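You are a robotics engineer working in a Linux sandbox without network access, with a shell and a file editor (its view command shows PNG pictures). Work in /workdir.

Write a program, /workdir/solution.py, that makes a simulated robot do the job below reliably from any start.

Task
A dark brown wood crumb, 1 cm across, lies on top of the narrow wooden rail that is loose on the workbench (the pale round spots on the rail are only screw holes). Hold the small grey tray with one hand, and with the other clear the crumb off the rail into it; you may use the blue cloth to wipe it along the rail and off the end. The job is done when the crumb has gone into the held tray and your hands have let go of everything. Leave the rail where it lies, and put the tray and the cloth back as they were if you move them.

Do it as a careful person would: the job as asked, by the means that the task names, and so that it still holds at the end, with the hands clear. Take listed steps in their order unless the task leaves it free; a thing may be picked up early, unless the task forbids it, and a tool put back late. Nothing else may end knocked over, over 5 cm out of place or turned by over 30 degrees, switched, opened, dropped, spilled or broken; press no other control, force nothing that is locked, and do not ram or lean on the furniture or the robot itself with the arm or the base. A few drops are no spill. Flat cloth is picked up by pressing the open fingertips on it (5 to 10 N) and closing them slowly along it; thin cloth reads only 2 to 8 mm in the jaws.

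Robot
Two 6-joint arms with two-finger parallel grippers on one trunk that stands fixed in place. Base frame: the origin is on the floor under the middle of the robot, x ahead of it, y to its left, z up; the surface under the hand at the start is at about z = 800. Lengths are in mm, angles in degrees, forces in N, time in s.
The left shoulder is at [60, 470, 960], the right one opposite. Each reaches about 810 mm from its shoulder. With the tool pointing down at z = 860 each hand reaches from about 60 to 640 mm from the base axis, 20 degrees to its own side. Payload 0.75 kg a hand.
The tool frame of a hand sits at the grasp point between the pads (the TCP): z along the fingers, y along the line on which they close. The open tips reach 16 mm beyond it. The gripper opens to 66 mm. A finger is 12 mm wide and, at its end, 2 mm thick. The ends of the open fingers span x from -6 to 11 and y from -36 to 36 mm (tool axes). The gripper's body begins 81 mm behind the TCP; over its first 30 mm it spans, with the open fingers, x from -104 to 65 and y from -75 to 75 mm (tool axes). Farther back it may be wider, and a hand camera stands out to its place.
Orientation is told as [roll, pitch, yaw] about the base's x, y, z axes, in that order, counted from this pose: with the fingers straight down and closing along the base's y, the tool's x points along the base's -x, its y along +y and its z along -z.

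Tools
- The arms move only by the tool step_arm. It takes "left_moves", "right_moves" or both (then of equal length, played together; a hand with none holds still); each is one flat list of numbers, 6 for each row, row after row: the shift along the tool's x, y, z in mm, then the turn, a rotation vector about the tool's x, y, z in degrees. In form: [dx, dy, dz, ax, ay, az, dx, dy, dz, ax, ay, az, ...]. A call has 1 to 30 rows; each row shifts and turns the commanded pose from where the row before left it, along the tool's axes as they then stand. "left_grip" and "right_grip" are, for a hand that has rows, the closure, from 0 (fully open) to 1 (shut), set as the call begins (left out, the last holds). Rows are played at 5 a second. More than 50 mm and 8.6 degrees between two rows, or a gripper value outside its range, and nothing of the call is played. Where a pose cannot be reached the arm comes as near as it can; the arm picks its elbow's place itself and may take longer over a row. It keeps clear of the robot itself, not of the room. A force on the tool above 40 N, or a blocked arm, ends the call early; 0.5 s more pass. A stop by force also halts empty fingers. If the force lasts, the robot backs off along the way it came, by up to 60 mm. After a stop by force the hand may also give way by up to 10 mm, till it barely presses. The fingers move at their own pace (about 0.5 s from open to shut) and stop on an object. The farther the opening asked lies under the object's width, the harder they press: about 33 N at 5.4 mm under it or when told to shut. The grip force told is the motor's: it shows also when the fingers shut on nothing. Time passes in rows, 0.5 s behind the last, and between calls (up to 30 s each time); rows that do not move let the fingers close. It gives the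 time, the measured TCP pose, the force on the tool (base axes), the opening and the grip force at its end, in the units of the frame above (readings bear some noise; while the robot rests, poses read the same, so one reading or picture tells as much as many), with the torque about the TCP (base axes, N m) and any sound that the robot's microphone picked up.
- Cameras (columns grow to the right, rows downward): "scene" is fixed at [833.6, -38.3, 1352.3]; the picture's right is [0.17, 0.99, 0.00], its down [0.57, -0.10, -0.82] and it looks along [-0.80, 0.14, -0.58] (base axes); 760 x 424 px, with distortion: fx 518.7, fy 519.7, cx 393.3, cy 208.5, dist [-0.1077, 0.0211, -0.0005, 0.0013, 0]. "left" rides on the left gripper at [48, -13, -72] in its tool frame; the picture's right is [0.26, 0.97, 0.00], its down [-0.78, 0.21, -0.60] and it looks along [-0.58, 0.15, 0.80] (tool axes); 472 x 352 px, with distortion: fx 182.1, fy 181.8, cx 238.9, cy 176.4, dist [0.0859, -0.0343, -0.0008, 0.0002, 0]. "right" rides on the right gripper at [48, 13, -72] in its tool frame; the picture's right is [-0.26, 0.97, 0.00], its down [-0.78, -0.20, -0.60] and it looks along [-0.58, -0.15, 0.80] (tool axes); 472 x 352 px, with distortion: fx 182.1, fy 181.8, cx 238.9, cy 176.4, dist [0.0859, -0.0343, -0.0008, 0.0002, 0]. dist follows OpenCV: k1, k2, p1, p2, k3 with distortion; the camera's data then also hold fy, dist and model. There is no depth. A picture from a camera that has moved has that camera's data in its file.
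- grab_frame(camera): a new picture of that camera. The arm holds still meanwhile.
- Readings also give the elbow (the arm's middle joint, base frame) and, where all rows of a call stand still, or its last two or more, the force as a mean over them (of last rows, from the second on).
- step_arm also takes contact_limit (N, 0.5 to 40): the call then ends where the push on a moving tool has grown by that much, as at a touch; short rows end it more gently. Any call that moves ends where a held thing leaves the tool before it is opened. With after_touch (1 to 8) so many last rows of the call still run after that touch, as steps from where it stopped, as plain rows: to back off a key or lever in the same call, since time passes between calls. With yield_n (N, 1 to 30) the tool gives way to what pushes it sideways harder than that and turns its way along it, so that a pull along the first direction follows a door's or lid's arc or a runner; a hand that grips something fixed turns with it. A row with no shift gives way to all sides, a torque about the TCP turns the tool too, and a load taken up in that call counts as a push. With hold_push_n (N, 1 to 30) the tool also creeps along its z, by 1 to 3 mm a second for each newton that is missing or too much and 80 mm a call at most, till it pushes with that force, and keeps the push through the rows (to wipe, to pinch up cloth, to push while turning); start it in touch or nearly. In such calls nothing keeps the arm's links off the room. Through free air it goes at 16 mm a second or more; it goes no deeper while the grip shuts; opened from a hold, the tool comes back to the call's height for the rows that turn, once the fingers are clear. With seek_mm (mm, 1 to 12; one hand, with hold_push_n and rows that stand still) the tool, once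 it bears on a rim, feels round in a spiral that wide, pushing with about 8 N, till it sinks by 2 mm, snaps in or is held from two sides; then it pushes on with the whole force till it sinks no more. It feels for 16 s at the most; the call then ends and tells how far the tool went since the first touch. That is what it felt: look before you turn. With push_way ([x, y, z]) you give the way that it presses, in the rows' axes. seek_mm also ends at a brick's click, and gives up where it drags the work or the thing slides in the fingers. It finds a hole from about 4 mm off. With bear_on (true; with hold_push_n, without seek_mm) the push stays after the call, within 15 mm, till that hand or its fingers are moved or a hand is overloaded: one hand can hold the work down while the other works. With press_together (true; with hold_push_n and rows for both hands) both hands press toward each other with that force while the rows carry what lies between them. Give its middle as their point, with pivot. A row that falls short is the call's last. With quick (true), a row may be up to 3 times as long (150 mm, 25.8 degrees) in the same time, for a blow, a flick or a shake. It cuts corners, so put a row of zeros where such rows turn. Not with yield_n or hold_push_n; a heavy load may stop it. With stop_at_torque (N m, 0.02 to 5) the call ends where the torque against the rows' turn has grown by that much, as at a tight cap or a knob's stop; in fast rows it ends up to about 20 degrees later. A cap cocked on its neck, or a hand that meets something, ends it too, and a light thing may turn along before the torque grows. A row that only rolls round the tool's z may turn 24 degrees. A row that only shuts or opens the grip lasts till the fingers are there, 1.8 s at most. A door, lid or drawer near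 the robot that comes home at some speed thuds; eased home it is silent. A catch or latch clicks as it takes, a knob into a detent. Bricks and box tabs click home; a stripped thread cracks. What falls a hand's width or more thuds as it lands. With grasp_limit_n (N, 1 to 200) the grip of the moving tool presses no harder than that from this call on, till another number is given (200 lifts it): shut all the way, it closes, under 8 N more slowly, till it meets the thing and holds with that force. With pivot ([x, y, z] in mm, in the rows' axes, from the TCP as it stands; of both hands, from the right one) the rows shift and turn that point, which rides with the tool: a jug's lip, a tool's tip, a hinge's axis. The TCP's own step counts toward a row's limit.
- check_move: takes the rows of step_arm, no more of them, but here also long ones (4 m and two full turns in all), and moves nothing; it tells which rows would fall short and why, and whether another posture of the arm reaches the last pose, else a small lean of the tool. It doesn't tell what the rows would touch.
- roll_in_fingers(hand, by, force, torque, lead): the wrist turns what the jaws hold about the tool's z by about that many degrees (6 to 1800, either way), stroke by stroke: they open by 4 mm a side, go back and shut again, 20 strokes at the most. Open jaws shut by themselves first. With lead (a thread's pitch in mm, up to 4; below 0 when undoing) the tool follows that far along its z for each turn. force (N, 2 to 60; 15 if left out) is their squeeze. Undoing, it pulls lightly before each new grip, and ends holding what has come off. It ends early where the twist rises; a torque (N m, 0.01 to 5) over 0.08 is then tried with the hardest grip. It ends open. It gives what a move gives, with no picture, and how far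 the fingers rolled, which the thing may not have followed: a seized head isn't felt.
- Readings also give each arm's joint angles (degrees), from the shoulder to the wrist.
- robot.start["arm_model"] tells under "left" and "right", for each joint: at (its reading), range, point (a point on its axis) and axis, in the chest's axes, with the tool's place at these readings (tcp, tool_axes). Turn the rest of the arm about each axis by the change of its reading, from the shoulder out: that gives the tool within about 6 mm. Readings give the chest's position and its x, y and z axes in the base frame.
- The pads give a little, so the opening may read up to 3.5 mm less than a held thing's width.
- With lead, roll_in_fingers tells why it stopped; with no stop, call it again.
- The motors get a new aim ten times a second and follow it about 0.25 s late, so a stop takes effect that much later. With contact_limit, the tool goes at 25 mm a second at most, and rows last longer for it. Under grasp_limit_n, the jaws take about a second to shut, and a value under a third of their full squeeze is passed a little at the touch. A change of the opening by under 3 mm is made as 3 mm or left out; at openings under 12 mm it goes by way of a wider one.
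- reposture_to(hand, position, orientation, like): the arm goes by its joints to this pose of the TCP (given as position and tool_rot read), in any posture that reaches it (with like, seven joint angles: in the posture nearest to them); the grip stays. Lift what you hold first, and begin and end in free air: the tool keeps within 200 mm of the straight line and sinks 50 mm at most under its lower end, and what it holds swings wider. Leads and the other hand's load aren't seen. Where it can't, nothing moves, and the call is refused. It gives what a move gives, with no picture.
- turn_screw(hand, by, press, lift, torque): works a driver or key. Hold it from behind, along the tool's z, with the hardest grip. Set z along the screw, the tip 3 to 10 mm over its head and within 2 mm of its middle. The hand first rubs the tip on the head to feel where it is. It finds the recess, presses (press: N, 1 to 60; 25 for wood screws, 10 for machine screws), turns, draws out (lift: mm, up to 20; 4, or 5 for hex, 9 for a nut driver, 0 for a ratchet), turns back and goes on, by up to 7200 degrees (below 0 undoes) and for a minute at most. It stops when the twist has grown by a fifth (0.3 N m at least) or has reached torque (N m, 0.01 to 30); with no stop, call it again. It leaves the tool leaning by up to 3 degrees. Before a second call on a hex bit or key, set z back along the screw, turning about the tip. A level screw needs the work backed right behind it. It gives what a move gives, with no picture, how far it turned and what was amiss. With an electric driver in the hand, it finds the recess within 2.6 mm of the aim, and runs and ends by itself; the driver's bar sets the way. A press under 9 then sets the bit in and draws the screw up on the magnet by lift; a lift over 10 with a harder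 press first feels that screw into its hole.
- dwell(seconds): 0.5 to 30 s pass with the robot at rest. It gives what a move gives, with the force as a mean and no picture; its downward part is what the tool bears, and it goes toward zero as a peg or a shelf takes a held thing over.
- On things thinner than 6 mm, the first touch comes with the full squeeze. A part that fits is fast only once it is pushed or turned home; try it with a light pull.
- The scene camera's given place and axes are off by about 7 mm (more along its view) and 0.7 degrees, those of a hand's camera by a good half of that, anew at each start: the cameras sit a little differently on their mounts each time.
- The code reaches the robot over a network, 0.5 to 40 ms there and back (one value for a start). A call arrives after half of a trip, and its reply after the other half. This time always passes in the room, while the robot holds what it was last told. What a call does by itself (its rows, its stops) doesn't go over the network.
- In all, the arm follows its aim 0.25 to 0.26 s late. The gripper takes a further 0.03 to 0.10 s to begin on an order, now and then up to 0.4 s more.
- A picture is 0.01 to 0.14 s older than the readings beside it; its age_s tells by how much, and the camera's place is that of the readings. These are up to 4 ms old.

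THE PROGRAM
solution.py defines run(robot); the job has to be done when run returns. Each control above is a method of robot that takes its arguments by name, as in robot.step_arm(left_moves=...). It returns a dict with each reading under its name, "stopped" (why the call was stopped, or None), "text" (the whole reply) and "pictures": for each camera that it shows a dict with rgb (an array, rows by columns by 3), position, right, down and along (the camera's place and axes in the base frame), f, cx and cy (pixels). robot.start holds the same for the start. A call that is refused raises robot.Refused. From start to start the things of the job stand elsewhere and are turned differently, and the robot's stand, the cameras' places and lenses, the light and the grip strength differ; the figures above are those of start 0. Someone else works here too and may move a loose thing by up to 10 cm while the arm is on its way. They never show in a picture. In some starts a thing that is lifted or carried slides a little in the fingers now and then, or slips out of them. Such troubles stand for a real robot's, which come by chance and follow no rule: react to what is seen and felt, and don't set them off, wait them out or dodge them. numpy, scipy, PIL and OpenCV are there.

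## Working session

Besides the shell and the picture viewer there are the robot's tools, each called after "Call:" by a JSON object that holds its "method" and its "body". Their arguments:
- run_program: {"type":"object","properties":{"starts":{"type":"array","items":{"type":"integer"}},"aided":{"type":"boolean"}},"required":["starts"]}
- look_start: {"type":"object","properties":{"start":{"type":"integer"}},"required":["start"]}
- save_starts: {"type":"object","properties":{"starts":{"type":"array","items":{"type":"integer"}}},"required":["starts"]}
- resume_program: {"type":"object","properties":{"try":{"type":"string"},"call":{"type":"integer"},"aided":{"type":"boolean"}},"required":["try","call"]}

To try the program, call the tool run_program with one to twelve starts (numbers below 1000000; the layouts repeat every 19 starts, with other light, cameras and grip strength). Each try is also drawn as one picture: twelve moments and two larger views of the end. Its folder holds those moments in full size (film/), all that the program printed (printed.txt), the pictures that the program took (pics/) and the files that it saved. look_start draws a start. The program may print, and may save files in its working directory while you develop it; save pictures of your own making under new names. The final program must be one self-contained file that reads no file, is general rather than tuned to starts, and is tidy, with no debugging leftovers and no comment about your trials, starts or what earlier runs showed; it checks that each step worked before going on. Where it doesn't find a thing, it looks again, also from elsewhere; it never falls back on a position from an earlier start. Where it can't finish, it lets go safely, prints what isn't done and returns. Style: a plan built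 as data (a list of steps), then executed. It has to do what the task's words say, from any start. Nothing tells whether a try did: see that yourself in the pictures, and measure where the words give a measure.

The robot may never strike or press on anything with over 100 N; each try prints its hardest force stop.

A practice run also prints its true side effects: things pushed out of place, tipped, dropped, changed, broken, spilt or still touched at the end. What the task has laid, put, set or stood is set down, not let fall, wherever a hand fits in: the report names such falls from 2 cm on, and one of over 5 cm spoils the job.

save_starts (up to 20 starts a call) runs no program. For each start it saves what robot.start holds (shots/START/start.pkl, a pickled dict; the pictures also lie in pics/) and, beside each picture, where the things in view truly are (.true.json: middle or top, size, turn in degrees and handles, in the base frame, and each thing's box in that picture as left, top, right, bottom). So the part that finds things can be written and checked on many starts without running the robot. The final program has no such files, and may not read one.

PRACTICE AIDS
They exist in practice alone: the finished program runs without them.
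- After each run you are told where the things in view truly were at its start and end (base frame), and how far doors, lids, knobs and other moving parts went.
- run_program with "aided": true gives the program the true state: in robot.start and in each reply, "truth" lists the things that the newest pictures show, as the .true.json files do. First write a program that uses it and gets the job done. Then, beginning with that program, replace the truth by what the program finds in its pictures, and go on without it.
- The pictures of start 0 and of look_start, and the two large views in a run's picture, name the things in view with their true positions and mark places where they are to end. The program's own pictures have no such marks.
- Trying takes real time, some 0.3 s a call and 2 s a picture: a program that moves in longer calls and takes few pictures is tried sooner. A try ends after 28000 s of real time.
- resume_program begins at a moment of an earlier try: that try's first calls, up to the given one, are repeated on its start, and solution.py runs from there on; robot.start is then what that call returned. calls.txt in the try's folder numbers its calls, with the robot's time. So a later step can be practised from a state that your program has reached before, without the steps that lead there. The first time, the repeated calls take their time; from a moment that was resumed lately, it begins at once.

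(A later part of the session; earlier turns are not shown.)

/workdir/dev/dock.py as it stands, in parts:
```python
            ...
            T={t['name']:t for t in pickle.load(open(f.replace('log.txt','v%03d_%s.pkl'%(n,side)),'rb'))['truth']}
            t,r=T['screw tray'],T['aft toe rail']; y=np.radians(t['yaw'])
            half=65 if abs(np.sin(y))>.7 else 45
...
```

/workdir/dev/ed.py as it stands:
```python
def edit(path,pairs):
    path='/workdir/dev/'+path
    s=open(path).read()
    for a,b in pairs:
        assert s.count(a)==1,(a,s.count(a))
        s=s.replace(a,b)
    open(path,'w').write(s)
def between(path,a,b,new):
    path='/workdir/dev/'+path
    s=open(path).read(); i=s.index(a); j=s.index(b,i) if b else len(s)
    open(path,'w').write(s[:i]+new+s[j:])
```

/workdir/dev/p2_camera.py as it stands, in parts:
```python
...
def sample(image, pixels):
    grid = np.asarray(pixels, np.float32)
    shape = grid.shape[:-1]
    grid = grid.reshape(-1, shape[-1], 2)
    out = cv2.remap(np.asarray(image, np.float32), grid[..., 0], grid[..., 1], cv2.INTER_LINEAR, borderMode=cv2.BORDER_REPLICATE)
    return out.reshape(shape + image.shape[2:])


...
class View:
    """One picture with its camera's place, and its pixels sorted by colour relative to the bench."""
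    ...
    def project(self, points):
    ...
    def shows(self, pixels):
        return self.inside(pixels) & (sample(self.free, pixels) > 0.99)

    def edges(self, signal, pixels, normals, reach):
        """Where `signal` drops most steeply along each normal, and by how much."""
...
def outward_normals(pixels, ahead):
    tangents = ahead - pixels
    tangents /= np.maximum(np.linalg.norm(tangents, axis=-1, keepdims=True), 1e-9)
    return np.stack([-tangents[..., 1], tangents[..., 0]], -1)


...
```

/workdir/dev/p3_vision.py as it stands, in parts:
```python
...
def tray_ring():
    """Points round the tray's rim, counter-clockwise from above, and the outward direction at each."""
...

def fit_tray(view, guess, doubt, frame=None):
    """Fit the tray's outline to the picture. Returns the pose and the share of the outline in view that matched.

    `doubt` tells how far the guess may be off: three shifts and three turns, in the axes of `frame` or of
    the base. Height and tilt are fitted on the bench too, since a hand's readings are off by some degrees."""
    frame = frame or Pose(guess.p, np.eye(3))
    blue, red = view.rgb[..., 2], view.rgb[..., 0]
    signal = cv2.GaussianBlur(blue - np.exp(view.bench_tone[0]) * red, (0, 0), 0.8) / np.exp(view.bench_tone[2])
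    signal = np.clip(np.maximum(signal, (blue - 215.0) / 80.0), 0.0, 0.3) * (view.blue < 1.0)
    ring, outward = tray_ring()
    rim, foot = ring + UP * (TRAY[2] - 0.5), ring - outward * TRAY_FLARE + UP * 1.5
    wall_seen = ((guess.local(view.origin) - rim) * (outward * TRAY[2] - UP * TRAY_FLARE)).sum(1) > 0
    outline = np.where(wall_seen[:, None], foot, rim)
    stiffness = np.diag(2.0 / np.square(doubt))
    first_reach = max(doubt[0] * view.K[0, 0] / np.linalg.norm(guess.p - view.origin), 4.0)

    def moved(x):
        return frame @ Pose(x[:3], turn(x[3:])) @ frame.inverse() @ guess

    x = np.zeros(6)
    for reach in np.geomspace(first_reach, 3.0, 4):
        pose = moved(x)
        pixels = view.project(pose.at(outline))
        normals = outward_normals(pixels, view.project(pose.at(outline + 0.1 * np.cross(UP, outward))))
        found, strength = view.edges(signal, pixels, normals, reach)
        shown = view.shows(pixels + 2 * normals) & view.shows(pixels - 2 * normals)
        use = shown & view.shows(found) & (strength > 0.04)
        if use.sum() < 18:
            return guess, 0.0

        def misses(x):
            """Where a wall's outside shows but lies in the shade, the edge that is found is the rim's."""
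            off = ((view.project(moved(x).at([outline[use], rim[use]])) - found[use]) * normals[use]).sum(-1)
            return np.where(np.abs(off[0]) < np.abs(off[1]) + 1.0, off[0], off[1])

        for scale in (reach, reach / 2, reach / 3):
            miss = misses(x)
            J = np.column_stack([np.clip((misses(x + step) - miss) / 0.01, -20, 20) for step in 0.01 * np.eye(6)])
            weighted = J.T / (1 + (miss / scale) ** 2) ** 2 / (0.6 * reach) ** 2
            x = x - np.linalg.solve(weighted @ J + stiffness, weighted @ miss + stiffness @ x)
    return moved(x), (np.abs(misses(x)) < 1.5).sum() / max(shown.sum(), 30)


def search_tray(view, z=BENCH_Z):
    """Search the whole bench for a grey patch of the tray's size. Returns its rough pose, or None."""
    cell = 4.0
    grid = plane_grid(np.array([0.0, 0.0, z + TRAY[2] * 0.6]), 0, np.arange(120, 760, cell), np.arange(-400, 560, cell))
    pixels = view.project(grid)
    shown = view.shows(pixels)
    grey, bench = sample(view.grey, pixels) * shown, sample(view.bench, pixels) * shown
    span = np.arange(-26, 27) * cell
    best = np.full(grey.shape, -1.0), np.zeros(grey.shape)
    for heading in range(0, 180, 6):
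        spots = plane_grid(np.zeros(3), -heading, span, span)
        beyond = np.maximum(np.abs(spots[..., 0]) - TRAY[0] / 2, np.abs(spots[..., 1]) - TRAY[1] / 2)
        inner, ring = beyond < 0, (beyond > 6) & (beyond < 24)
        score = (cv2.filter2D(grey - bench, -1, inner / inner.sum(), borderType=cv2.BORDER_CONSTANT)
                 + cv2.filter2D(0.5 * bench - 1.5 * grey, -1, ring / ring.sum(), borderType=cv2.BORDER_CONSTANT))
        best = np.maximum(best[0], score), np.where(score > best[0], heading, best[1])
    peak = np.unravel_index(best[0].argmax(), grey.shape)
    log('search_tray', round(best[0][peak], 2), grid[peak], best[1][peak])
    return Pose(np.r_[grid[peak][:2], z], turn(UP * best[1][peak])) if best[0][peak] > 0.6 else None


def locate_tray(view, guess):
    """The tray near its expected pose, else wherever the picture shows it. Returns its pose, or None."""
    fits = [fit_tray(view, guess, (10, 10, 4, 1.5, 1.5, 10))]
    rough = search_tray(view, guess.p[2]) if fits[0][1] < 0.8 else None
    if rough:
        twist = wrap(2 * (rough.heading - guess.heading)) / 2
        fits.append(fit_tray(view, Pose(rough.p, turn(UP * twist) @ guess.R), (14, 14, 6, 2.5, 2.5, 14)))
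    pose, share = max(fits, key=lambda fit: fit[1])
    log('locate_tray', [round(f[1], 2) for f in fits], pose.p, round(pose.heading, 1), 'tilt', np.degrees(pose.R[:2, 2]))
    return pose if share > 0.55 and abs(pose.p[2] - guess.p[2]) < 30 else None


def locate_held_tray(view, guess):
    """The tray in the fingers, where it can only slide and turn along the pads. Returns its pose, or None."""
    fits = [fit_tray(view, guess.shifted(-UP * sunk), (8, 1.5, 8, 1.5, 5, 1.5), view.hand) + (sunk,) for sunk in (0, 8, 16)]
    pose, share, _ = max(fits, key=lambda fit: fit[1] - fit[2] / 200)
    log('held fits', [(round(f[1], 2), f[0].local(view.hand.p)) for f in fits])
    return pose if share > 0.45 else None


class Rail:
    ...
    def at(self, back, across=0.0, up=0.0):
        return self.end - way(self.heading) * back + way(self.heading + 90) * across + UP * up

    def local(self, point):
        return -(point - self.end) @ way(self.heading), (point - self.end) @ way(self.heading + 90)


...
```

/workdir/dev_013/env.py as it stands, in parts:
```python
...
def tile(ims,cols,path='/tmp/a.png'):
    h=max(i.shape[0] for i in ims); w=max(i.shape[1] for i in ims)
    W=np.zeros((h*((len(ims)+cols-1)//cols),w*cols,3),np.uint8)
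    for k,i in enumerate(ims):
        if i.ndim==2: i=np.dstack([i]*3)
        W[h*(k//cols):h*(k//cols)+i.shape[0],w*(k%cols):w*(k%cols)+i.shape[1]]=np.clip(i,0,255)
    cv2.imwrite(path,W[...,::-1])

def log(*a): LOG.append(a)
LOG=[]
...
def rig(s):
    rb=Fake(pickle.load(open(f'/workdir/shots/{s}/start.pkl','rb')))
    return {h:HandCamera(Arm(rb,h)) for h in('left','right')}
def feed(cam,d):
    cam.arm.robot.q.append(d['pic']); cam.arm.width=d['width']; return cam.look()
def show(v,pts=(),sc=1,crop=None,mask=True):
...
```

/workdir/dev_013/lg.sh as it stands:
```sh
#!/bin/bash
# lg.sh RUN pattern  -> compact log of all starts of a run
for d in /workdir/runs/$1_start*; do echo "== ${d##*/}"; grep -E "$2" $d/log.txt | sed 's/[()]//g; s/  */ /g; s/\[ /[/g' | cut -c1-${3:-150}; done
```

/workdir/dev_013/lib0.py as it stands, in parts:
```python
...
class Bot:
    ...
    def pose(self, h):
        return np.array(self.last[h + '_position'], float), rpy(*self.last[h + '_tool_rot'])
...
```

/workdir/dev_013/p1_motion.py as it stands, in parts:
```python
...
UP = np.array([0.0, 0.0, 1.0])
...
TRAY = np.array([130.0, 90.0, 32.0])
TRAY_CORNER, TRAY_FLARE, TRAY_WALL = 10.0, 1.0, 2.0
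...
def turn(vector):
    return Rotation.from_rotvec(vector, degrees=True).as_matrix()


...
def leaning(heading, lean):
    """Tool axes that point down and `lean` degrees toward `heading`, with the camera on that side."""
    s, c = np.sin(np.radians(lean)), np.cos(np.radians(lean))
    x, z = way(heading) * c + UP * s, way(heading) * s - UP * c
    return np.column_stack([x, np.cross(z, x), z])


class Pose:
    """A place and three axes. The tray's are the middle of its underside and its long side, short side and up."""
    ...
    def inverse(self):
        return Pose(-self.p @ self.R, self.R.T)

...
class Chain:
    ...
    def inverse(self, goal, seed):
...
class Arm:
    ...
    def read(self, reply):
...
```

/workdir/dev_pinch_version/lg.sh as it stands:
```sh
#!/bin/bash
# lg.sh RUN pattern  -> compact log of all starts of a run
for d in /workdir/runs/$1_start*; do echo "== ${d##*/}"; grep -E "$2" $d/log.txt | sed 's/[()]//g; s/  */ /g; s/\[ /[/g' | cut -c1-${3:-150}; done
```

```bash
cd /workdir; cat > /tmp/o.py <<'E'
exec(open('/workdir/dev/env.py').read())
ims=[]; ring,_=tray_ring()
for run,s,n in [('015',3,20),('015',3,23),('015',4,11),('015',4,14)]:
    cams=rig(s)
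    for f in sorted(glob.glob(f'runs/{run}_start{s}/v*right.pkl')):
        d=pickle.load(open(f,'rb')); k=int(f.split('/v')[-1][:3])
        if len(cams['right'].open_views)<4 or k==n: v=feed(cams['right'],d)
        if k==n:
            r=search_tray(v,812); pose,share=fit_tray(v,r,(14,14,6,2.5,2.5,14)); print(share,v.bench_tone)
            c=(130,0,370,130)
            ims.append(show(v,[(pose.at(ring+UP*31.5),(255,0,0),0)],sc=2,crop=c))
            blue, red = v.rgb[..., 2], v.rgb[..., 0]
            signal = cv2.GaussianBlur(blue - np.exp(v.bench_tone[0]) * red, (0, 0), 0.8) / np.exp(v.bench_tone[2])
            signal = np.clip(np.maximum(signal, (blue - 215.0) / 80.0), 0.0, 0.3) * (v.blue < 1.0)
            ims.append(cv2.resize(signal[0:130,130:370]*800,None,fx=2,fy=2))
            ims.append(cv2.resize((v.blue[0:130,130:370]+0.2)*250,None,fx=2,fy=2))
tile(ims,3)
E
python3 /tmp/o.py
```

```text
0.38095238095238093 [-0.1 -0.1  5. ]
0.592 [-0.1 -0.1  5. ]
0.3246753246753247 [-0.1 -0.   4.8]
0.6881720430107527 [-0.1 -0.   4.8]
```

View /tmp/a.png

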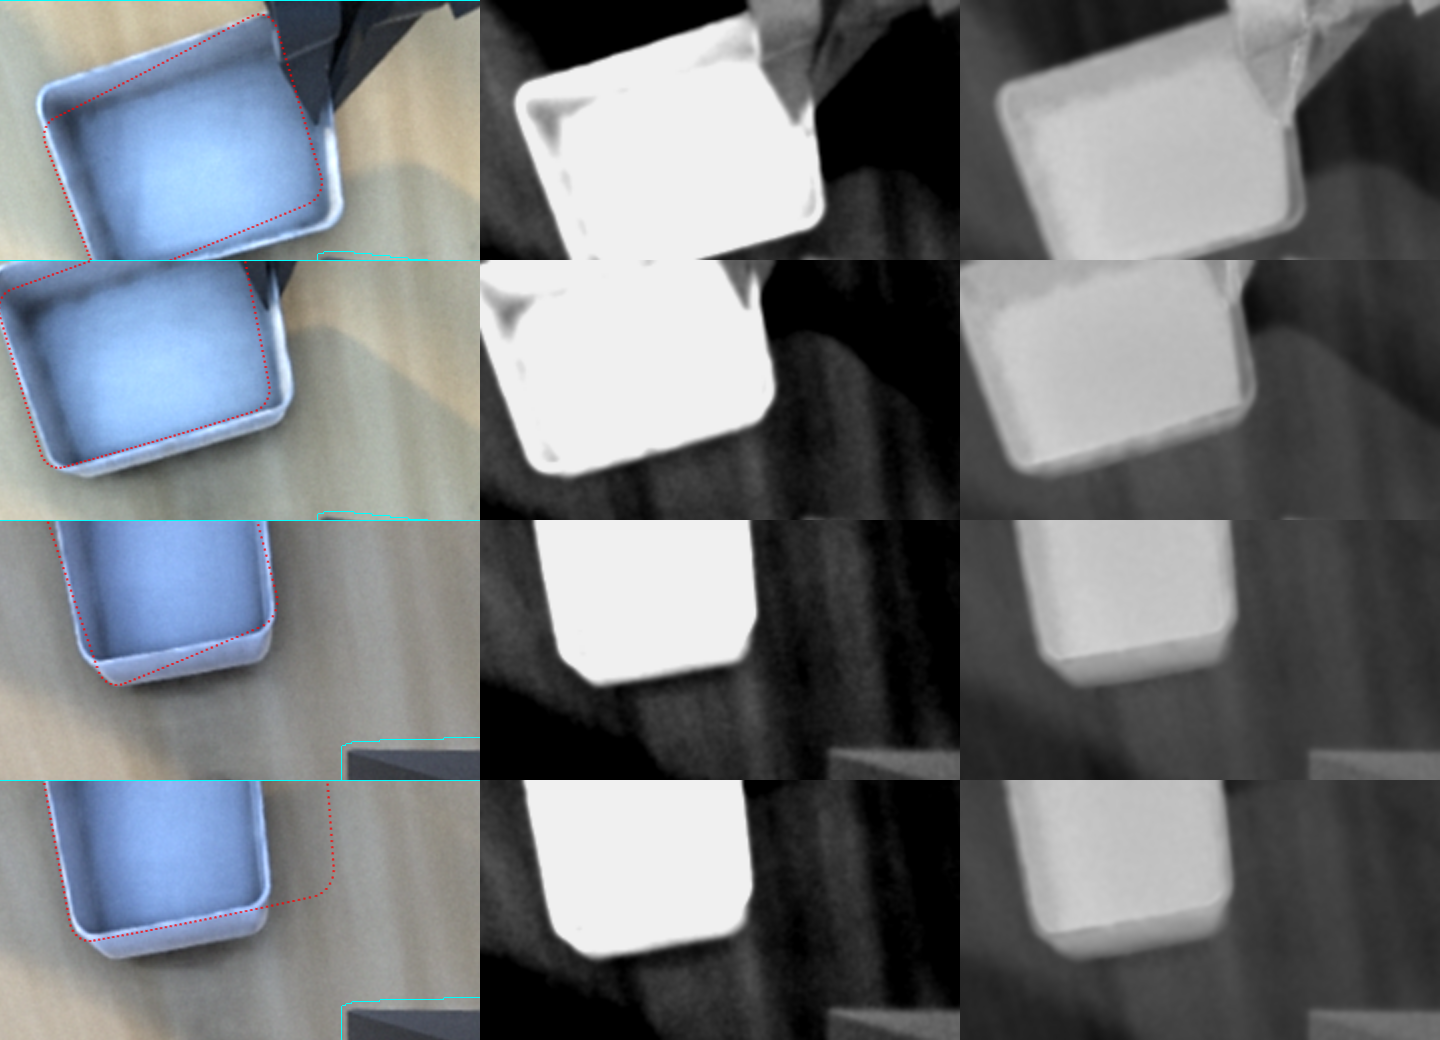

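```bash
cd /workdir; cat > dev/mkset.py <<'E'
# cache of calibrated views with truth: /tmp/set_RUN.pkl
exec(open('/workdir/dev/env.py').read())
from multiprocessing import Pool
def one(d0):
    s=int(d0.split('start')[1]); out=[]
    if not os.path.exists(f'/workdir/shots/{s}/start.pkl'): return out
    cams=rig(s)
    for f in sorted(glob.glob(d0+'/v*.pkl'))[:42]:
        d=pickle.load(open(f,'rb')); v=feed(cams[d['side']],d)
        out.append(dict(f=f[14:-4],side=d['side'],pic=d['pic'],origin=v.origin,free=np.packbits(v.free),hand=(v.hand.p,v.hand.R),width=v.width,T={t['name']:t for t in d['truth'] or []}))
    return out
for run in sys.argv[1:]:
    with Pool(8) as p: pickle.dump(sum(p.map(one,sorted(glob.glob(f'/workdir/runs/{run}_start*'))),[]),open(f'/tmp/set_{run}.pkl','wb'))
E
cat >> dev/env.py <<'E'
def load(*runs): return sum((pickle.load(open(f'/tmp/set_{r}.pkl','rb')) for r in runs),[])
def view_of(e):
    v=View(e['pic']); v.origin=e['origin']; v.free=np.unpackbits(e['free'])[:v.free.size].reshape(v.free.shape); v.hand=Pose(*e['hand']); v.width=e['width']; return v
E
nproc; time OMP_NUM_THREADS=1 python3 dev/mkset.py 013 014 015
cat > dev/t_fit.py <<'E'
exec(open('/workdir/dev/env.py').read())
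from multiprocessing import Pool
import time
S=[e for e in load('013','014','015') if 'screw tray' in e['T'] and (e['side']=='right' and e['T']['screw tray']['centre'][2]>816.5 and e['width']>60 and e['hand'][0][1]>-120 or e['side']=='left' and e['width']>20 and 830<e['hand'][0][2]<1000)]
def one(k):
    e=S[k]; v=view_of(e); t=e['T']['screw tray']; rng=np.random.default_rng(k); out=[]
    for _ in range(3):
        sc=1.0 if e['side']=='right' else 0.6
        guess=Pose(np.array(t['centre'])-[0,0,16]+rng.normal(size=3)*np.array([11,11,8])*sc,turn(UP*(t['yaw']+rng.normal()*4*sc)))
        if t['tilt']>4.5 and e['side']=='right': guess.R=turn([6,0,0])@guess.R
        LOG.clear(); t0=time.process_time(); p=locate_tray(v,guess)
        out.append((max([l for l in LOG if l[0]=='locate_tray'][0][1]),p and (p@Pose([0,0,16],np.eye(3))).p-t['centre'],time.process_time()-t0))
    return out
with Pool(os.cpu_count()) as p: R=p.map(one,range(len(S)))
for side in('left','right'):
    sh=np.array([[o[0] for o in r] for r,e in zip(R,S) if e['side']==side])
    spread=np.array([np.ptp([o[1] for o in r],axis=0).max() for r,e in zip(R,S) if e['side']==side and all(o[1] is not None for o in r)])
    print(side,len(sh),'<.55: %.3f  <.7: %.3f  median %.2f'%((sh<.55).mean(),(sh<.7).mean(),np.median(sh)),'spread 50/90/max',np.percentile(spread,[50,90,100]))
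print('cpu %.2f'%np.mean([o[2] for r in R for o in r]))
print([(e['f'].replace('_start','/'),[round(float(o[0]),2) for o in r]) for r,e in zip(R,S) if min(o[0] for o in r)<.6][:int(sys.argv[1])])
E
time OMP_NUM_THREADS=1 python3 dev/t_fit.py 0
```

```text
2
left 101 <.55: 0.020  <.7: 0.069  median 1.00 spread 50/90/max [ 0.6  6.2 27.1]
right 158 <.55: 0.082  <.7: 0.175  median 0.87 spread 50/90/max [ 1.1 20.4 34.7]
cpu 0.11
[]
real	0m17.371s
user	0m29.319s
sys	0m3.424s

real	0m46.071s
user	1m28.744s
sys	0m0.759s
```

```bash
cd /workdir; python3 - <<'E'
exec(open('/workdir/dev/ed.py').read())
between('p3_vision.py','def fit_tray','def search_tray','''def fit_tray(view, guess, doubt, frame=None):
    """Fit the tray's outline to the picture. Returns the pose and the share of the outline in view that matched.

    `doubt` tells how far the guess may be off: three shifts and three turns, in the axes of `frame` or of
    the base. Height and tilt are fitted on the bench too, since a hand's readings are off by some degrees."""
    frame, doubt = frame or Pose(guess.p, np.eye(3)), np.array(doubt, float)
    blue, red = view.rgb[..., 2], view.rgb[..., 0]
    signal = cv2.GaussianBlur(blue - np.exp(view.bench_tone[0]) * red, (0, 0), 0.8) / np.exp(view.bench_tone[2])
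    signal = np.clip(np.maximum(signal, (blue - 215.0) / 80.0), 0.0, 0.3) * (view.blue < 1.0)
    ring, outward = tray_ring()
    rim, foot = ring + UP * (TRAY[2] - 0.5), ring - outward * TRAY_FLARE + UP * 1.5
    wall_seen = ((guess.local(view.origin) - rim) * (outward * TRAY[2] - UP * TRAY_FLARE)).sum(1) > 0
    outline = np.where(wall_seen[:, None], foot, rim)
    ahead = outline + 0.1 * np.cross(UP, outward)

    def moved(x):
        return frame @ Pose(x[:3], turn(x[3:])) @ frame.inverse() @ guess

    def seen_at(trials, points):
        return view.project(frame.at(frame.local(guess.at(points)) @ np.swapaxes(turn(trials[:, 3:]), 1, 2) + trials[:, None, :3]))

    # Coarse: a cloud of trial poses is drawn together round those that have tray inside and none outside.
    x, spread, random = np.zeros(6), np.diag(1.3 * doubt) ** 2, np.random.default_rng(0)
    for reach in (10.0, 7.0, 5.0, 3.5):
        trials = random.multivariate_normal(x, spread, 1200)
        pixels = seen_at(trials, outline[::4])
        step = reach * outward_normals(pixels, seen_at(trials, ahead[::4]))
        soft = cv2.GaussianBlur(signal, (0, 0), reach / 2) / 0.3
        shown = view.shows(pixels - step) & view.shows(pixels + step)
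        score = ((sample(soft, pixels - step) - sample(soft, pixels + step) - 0.3) * shown).sum(1) / (shown.sum(1) + 4)
        best = trials[np.argsort(0.002 * ((trials / doubt) ** 2).sum(1) - score)[:40]]
        x, spread = best.mean(0), 1.3 * np.cov(best.T)

    # Fine: least squares on the edges that lie near the outline.
    stiffness = np.diag(2.0 / doubt ** 2)
    for reach in (7.0, 4.5, 3.0):
        pixels = view.project(moved(x).at(outline))
        normals = outward_normals(pixels, view.project(moved(x).at(ahead)))
        found, strength = view.edges(signal, pixels, normals, reach)
        shown = view.shows(pixels + 2 * normals) & view.shows(pixels - 2 * normals)
        use = shown & view.shows(found) & (strength > 0.04)
        if use.sum() < 18:
            return guess, 0.0

        def misses(x):
            """Where a wall's outside shows but lies in the shade, the edge that is found is the rim's."""
            off = ((view.project(moved(x).at([outline[use], rim[use]])) - found[use]) * normals[use]).sum(-1)
            return np.where(np.abs(off[0]) < np.abs(off[1]) + 1.0, off[0], off[1])

        for scale in (reach, reach / 2, reach / 3):
            miss = misses(x)
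            J = np.column_stack([np.clip((misses(x + step) - miss) / 0.01, -20, 20) for step in 0.01 * np.eye(6)])
            weighted = J.T / (1 + (miss / scale) ** 2) ** 2 / (0.6 * reach) ** 2
            x = x - np.linalg.solve(weighted @ J + stiffness, weighted @ miss + stiffness @ x)
    return moved(x), (np.abs(misses(x)) < 1.5).sum() / max(shown.sum(), 30)


''')
edit('p3_vision.py',[("(10, 10, 4, 1.5, 1.5, 10)","(14, 14, 10, 2, 2, 7)"),("(14, 14, 6, 2.5, 2.5, 14)","(14, 14, 12, 2.5, 2.5, 12)"),("< 30 else None","< 45 else None")])
E
time OMP_NUM_THREADS=1 python3 dev/t_fit.py 30
```

```text
left 101 <.55: 0.000  <.7: 0.000  median 1.00 spread 50/90/max [0.2 0.7 4.8]
right 158 <.55: 0.000  <.7: 0.000  median 0.88 spread 50/90/max [ 0.6  1.6 26.6]
cpu 0.06
[]
real	0m27.241s
user	0m50.434s
sys	0m2.805s
```

```bash
cd /workdir; python3 - <<'E'
exec(open('/workdir/dev/ed.py').read())
between('p3_vision.py','def locate_held_tray','class Rail','''def locate_held_tray(view, guess):
    """The tray in the fingers, where it can only slide and turn along the pads. Returns its pose, or None."""
    pose, share = fit_tray(view, guess, (9, 1.5, 9, 1.5, 5, 1.5), view.hand)
    log('held fit', round(share, 2))
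    return pose if share > 0.5 else None


''')
E
cat >> dev/t_fit.py <<'E'
print([(e['f'].replace('_start','/'),[(round(float(o[0]),2),o[1].round()) for o in r]) for r,e in zip(R,S) if all(o[1] is not None for o in r) and np.ptp([o[1] for o in r],axis=0).max()>8])
E
OMP_NUM_THREADS=1 python3 dev/t_fit.py 30 | tail -1 | sed 's/array//g; s/  */ /g'
cat > /tmp/o.py <<'E'
exec(open('/workdir/dev/env.py').read())
import re
S=load('013','015'); 
for run in sorted({e['f'].split('/')[0] for e in S}):
    L=open(f'runs/{run}/log.txt').read(); 
    ch=re.findall(r'grip choice \[(.*?)\] (-?\d+) lean (\d+)',L); k=-1; was=False; out=[]
    for e in S:
        if not e['f'].startswith(run+'/') or e['side']!='left': continue
        if e['width']>5: was=False; continue
        if not was:
            k+=1; gp=np.array([float(x) for x in ch[min(k,len(ch)-1)][0].split()]); hd=(180 if gp[0]>0 else 0) if abs(gp[1])>40 else (-90 if gp[1]>0 else 90)
            in_hand=Pose(gp,leaning(hd,34)).inverse(); was=True; z0=None; out.append('|')
        v=view_of(e); LOG.clear(); pose=locate_held_tray(v,v.hand@in_hand)
        if pose: in_hand=v.hand.inverse()@pose
        dz=e['T']['screw tray']['centre'][2]-v.hand.p[2]; z0=dz if z0 is None else z0
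        out.append('%.1f:%.0f(%.0f)'%(LOG[0][1],in_hand.inverse().p[2]-10,z0-dz))
    print(run,'S' if abs(gp[1])<40 else 'L',*out[:11])
E
python3 /tmp/o.py
```

```text
[('013/6/v010_right', [(0.96, ([-5., 12., 10.])), (1.0, ([-3., 9., 15.])), (0.92, ([-8., 16., 2.]))]), ('014/13/v010_right', [(0.9, ([-4., 8., -2.])), (1.0, ([ 2., 1., 12.])), (0.9, ([-4., 7., -0.]))]), ('014/9/v010_right', [(0.85, ([-10., 9., -5.])), (0.99, ([-1., -0., 13.])), (0.92, ([-9., 9., -3.]))]), ('015/13/v010_right', [(1.0, ([ 2., 2., 10.])), (0.96, ([-1., 7., 2.])), (0.95, ([-3., 9., -2.]))]), ('015/3/v018_right', [(0.91, ([-7., 19., -1.])), (0.9, ([-1., 11., 12.])), (0.9, ([-6., 18., -0.]))]), ('015/9/v010_right', [(1.0, ([-1., 1., 12.])), (0.92, ([-7., 7., 0.])), (0.89, ([-14., 15., -15.]))])]
013_start10 S | 0.6:-1(0) 0.8:7(16) 0.7:6(17) 0.7:6(17) 0.7:7(17) 0.7:7(16)
013_start5 L | 1.0:-1(0) 1.0:-1(0) 1.0:-2(-1) 1.0:-2(-1) 1.0:-2(-1) 1.0:-2(-1) 1.0:-1(1)
013_start6 L | 1.0:1(0) 1.0:1(-0) 1.0:-0(-1) 1.0:0(-1) 1.0:1(-1) 1.0:1(-0)
013_start8 L | 1.0:-1(0) 1.0:-1(1) 1.0:-1(1) 1.0:-1(1) 1.0:-1(1) 1.0:-1(1) 1.0:-1(0) 1.0:-1(1) 1.0:-1(2)
015_start0 S | 0.9:-2(0) 0.8:4(14) 0.8:4(14) | 1.0:2(0) 0.9:2(-0) 1.0:0(0) 0.9:0(0) 0.9:0(0) 1.0:0(0)
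015_start10 S | 0.6:-1(0) 0.6:-1(1) 0.6:-1(2) 0.6:-1(2) 0.6:-2(2) 0.6:-2(2) 0.7:1(5)
015_start12 L | 1.0:-3(0) 1.0:-3(-1) 1.0:-4(-0) 1.0:-4(-0) 1.0:-4(-0) 1.0:-4(-0) 1.0:-4(-0) 1.0:-3(4)
015_start13 S | 0.9:-3(0) 0.9:-3(2) 0.9:-3(2) 0.9:-3(2) 0.9:-3(2) 0.9:-3(2) 0.9:-3(2) 0.9:-3(-0)
015_start14 S | 0.9:-0(0) 0.9:-0(1) 0.9:-0(2) 0.9:0(2) 0.9:0(2) 0.9:0(2) 0.9:0(3) 0.9:2(3)
015_start2 S | 1.0:2(0) 1.0:5(7) 1.0:5(6) 1.0:4(6) 1.0:4(6) 1.0:4(6) 1.0:4(6) 1.0:8(7)
015_start3 S | 0.9:-2(0) 1.0:5(14) 0.9:5(14) | 1.0:-2(0) 0.9:-2(-2) 1.0:-2(1) 1.0:-2(2) 1.0:-3(2) 1.0:-3(1)
015_start4 L | 0.9:-0(0) 0.9:-1(1) 0.9:-1(1) 0.9:-1(0) 0.9:-1(-0) 0.8:-1(0) 0.8:-1(0) 0.9:-1(-1) 0.9:-1(-0) 0.9:-1(-0)
015_start7 S | 1.0:0(0) 1.0:0(-5) 1.0:0(-4) 1.0:-0(-5) 1.0:-0(-5) 1.0:0(-4) 1.0:0(-4) 1.0:1(-1)
015_start9 S | 1.0:1(0) 1.0:2(-6) 1.0:2(-8) 1.0:2(-8) 1.0:2(-8) 1.0:2(-9) 1.0:2(-9) 1.0:2(0)
```

```bash
cd /workdir; python3 - <<'E'
exec(open('/workdir/dev/ed.py').read())
edit('p3_vision.py',[("(9, 1.5, 9, 1.5, 5, 1.5), view.hand)","(3.5, 1.5, 11, 1.5, 4, 1.5), Pose(view.hand.p, turn(UP * view.hand.heading)))")])
E
python3 /tmp/o.py | cut -c1-150; dev/lg.sh 015 'TOUCH|inside' 100 | awk '/TOUCH/{printf " | %s", $0; next} {printf "\n%s",$0}' | sed 's/TOUCH//g; s/back//g; s/across//g' | cut -c1-170
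```

```text
013_start10 S | 0.6:-0(0) 0.9:12(16) 0.7:9(17) 0.7:9(17) 0.7:9(17) 0.7:9(16)
013_start5 L | 1.0:-1(0) 1.0:-1(0) 1.0:-2(-1) 1.0:-2(-1) 1.0:-2(-1) 1.0:-2(-1) 1.0:-1(1)
013_start6 L | 1.0:1(0) 1.0:1(-0) 1.0:-1(-1) 0.9:-1(-1) 1.0:-0(-1) 1.0:1(-0)
013_start8 L | 1.0:-1(0) 1.0:-1(1) 1.0:-1(1) 1.0:-1(1) 1.0:-1(1) 1.0:-1(1) 1.0:-1(0) 1.0:-1(1) 1.0:-1(2)
015_start0 S | 0.9:-1(0) 1.0:14(14) 1.0:14(14) | 0.9:4(0) 0.9:4(-0) 0.9:2(0) 0.9:1(0) 0.9:1(0) 1.0:0(0)
015_start10 S | 0.6:0(0) 0.6:0(1) 0.6:-0(2) 0.6:-0(2) 0.6:-1(2) 0.6:-1(2) 0.7:4(5)
015_start12 L | 1.0:-4(0) 1.0:-4(-1) 1.0:-4(-0) 1.0:-4(-0) 1.0:-4(-0) 1.0:-4(-0) 1.0:-4(-0) 0.9:-2(4)
015_start13 S | 1.0:-4(0) 0.9:-4(2) 0.9:-3(2) 0.9:-4(2) 0.9:-3(2) 0.9:-3(2) 0.9:-3(2) 0.9:-3(-0)
015_start14 S | 0.9:-1(0) 0.9:-1(1) 0.9:-0(2) 0.9:-1(2) 0.9:-0(2) 0.9:-0(2) 0.9:-0(3) 0.9:2(3)
015_start2 S | 1.0:2(0) 1.0:5(7) 1.0:5(6) 1.0:4(6) 1.0:4(6) 1.0:4(6) 1.0:4(6) 1.0:8(7)
015_start3 S | 0.9:-2(0) 0.9:10(14) 1.0:15(14) | 1.0:-5(0) 1.0:-5(-2) 1.0:-5(1) 1.0:-3(2) 1.0:-3(2) 1.0:-3(1)
015_start4 L | 0.9:-0(0) 0.9:-1(1) 0.9:-1(1) 0.9:-1(0) 0.9:-1(-0) 0.8:-1(0) 0.8:-1(0) 0.8:-1(-1) 0.8:-1(-0) 0.8:-1(-0)
015_start7 S | 1.0:0(0) 1.0:1(-5) 1.0:0(-4) 1.0:-0(-5) 1.0:-0(-5) 1.0:0(-4) 1.0:-0(-4) 1.0:0(-1)
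015_start9 S | 1.0:2(0) 1.0:2(-6) 1.0:2(-8) 1.0:2(-8) 1.0:2(-8) 1.0:2(-9) 1.0:2(-9) 1.0:2(0)

== 015_start0 |  [-2.3 10.4 1.2]  50.7  -1.1 |  [0. 5.3 0.5]  34.9  0.3 |  [-0.8 4.3 0.4]  20.8  0.6
inside [1.84, [-16. , -23.4], 0.06, 0.33, [-59.2, -39.9], 0.57, 0.23, [54.9, -40.9], 0.5]
inside [1.0, [-18.1, -23.6], 0.3, 0.34, [-61.2, 35. ], 0.51, 0.29, [-61.4, -39.8], 0.54]
== 015_start10 |  [-0.6 14.5 1.2]  45.2  -1.7 |  [-0.1 6.2 0.2]  29.1  -1.1
inside [1.35, [0. , -30.3], 0.13, 0.42, [-56.2, -40.1], 0.64, 0.31, [-57.6, -6.1], 0.6]
inside [1.19, [-4.2, -29.2], 0.13, 0.33, [-61.3, 31.9], 0.57, 0.29, [-59.7, -40.4], 0.57]
== 015_start12 |  [-0.2 12.9 1.2]  49.4  -2.3 |  [-0.3 6.7 -2.3]  33.0  -2.4 |  [-0.3 7.2 0.4]  16.8  -1.9
inside [1.84, [-44.3, 11.7], 0.07, 0.21, [-60.6, 40.9], 0.52, 0.17, [13.9, -35.2], 0.6]
inside [1.01, [-41.3, 11.5], 0.28, 0.32, [-60.9, 34.7], 0.49, 0.28, [-60.8, -38.8], 0.53]
== 015_start13 |  [-0.3 11.8 1.2]  50.8  -2.8 |  [-1.2 8.6 0.9]  32.6  0.1 |  [-0.3 8.8 0.5]  13.9  2.3
inside [1.55, [2.1, -7. ], 0.09, 0.45, [-57.8, -42.1], 0.59, 0.36, [-59.8, -3.8], 0.58]
inside [1.04, [1. , -5.7], 0.24, 0.37, [-59.7, -40. ], 0.52, 0.33, [-62.1, 35.4], 0.53]
== 015_start14 |  [-0.6 13.2 1.2]  45.8  -2.3 |  [2.1 7.8 1.1]  30.3  -3.0 |  [-1.3 8.6 0.1]  13.6  -5.0
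inside [1.92, [6.5, -30.5], 0.1, 0.28, [55.7, -42.6], 0.54, 0.19, [57.4, -4.7], 0.54]
inside [1.44, [4.5, -28.5], 0.05, 0.36, [-60.4, 36.7], 0.53, 0.36, [58.5, 35.7], 0.57]
== 015_start2 |  [-2.7 10.2 1.2]  52.6  -1.2 |  [2.6 4.1 0.8]  37.5  -1.7 |  [-3.2 6.7 0.8]  22.7  -1.3
inside [1.49, [-4.8, -24.1], 0.02, 0.29, [56.4, -39.7], 0.49, 0.25, [57.9, -3.7], 0.58]
inside [1.15, [-3.9, -28.2], 0.04, 0.29, [58. , 35.7], 0.54, 0.27, [-60.6, 36.6], 0.54]
== 015_start3
== 015_start4 |  [0.1 11.2 1.2]  52.5  -1.5 |  [-0. 6. 0.7]  36.3  1.3 |  [-5.3 6.4 0.8]  22.9  5.7
inside [0.22, [12. , 39.8], 0.59, 0.1, [33.4, 11. ], 0.6, 0.09, [56.4, -38.6], 0.56]
inside [0.96, [-49.4, 2.2], 0.08, 0.32, [31.6, 38.5], 0.46, 0.28, [53.6, -37.8], 0.57]
inside [0.73, [-48.9, 1.6], 0.23, 0.35, [-61.1, 35.7], 0.52, 0.29, [58.3, 33.5], 0.55]
== 015_start7 |  [0. 12.6 1.2]  46.8  -2.2 |  [-3.7 5.8 1.6]  32.2  -2.1 |  [0.6 7.1 1.8]  14.7  -1.2
inside [1.39, [14.8, 36.3], 0.08, 0.45, [56.9, 40.4], 0.57, 0.35, [58.1, 8.8], 0.56]
inside [1.24, [17.5, 35.4], 0.14, 0.31, [58.6, -33.8], 0.57, 0.27, [57.9, 39.2], 0.56]
== 015_start9 |  [-1.1 12.6 1.2]  51.4  -2.9 |  [-0.9 8.1 -0.4]  33.2  -0.4 |  [-1.7 8.5 1.3]  14.4  1.7
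inside [1.12, [0.7, 32.5], 0.12, 0.31, [58.7, 41.1], 0.61, 0.24, [-41.3, 39.1], 0.51]
inside [0.73, [1.2, 33.4], 0.3, 0.31, [-54.7, 40.8], 0.45, 0.26, [58.9, -31.9], 0.59]
```

```bash
cd /workdir && ls && cat build.sh && wc -l dev/p*.py
```

```text
build.sh
dev
dev_013
dev_pinch_version
pics
runs
shots
solution.py
start0
summ.py
#!/bin/bash
cd /workdir
if [ "$1" = final ]; then cat dev/p[1-4]*.py | grep -vE '^\s*(log|keep)\(' > solution.py
else cat dev/p[0-4]*.py > solution.py; fi
python3 -m py_compile solution.py && rm -rf __pycache__ && wc -l solution.py
   11 dev/p0_debug.py
  226 dev/p1_motion.py
  153 dev/p2_camera.py
  248 dev/p3_vision.py
  551 dev/p4_job.py
 1189 total
```

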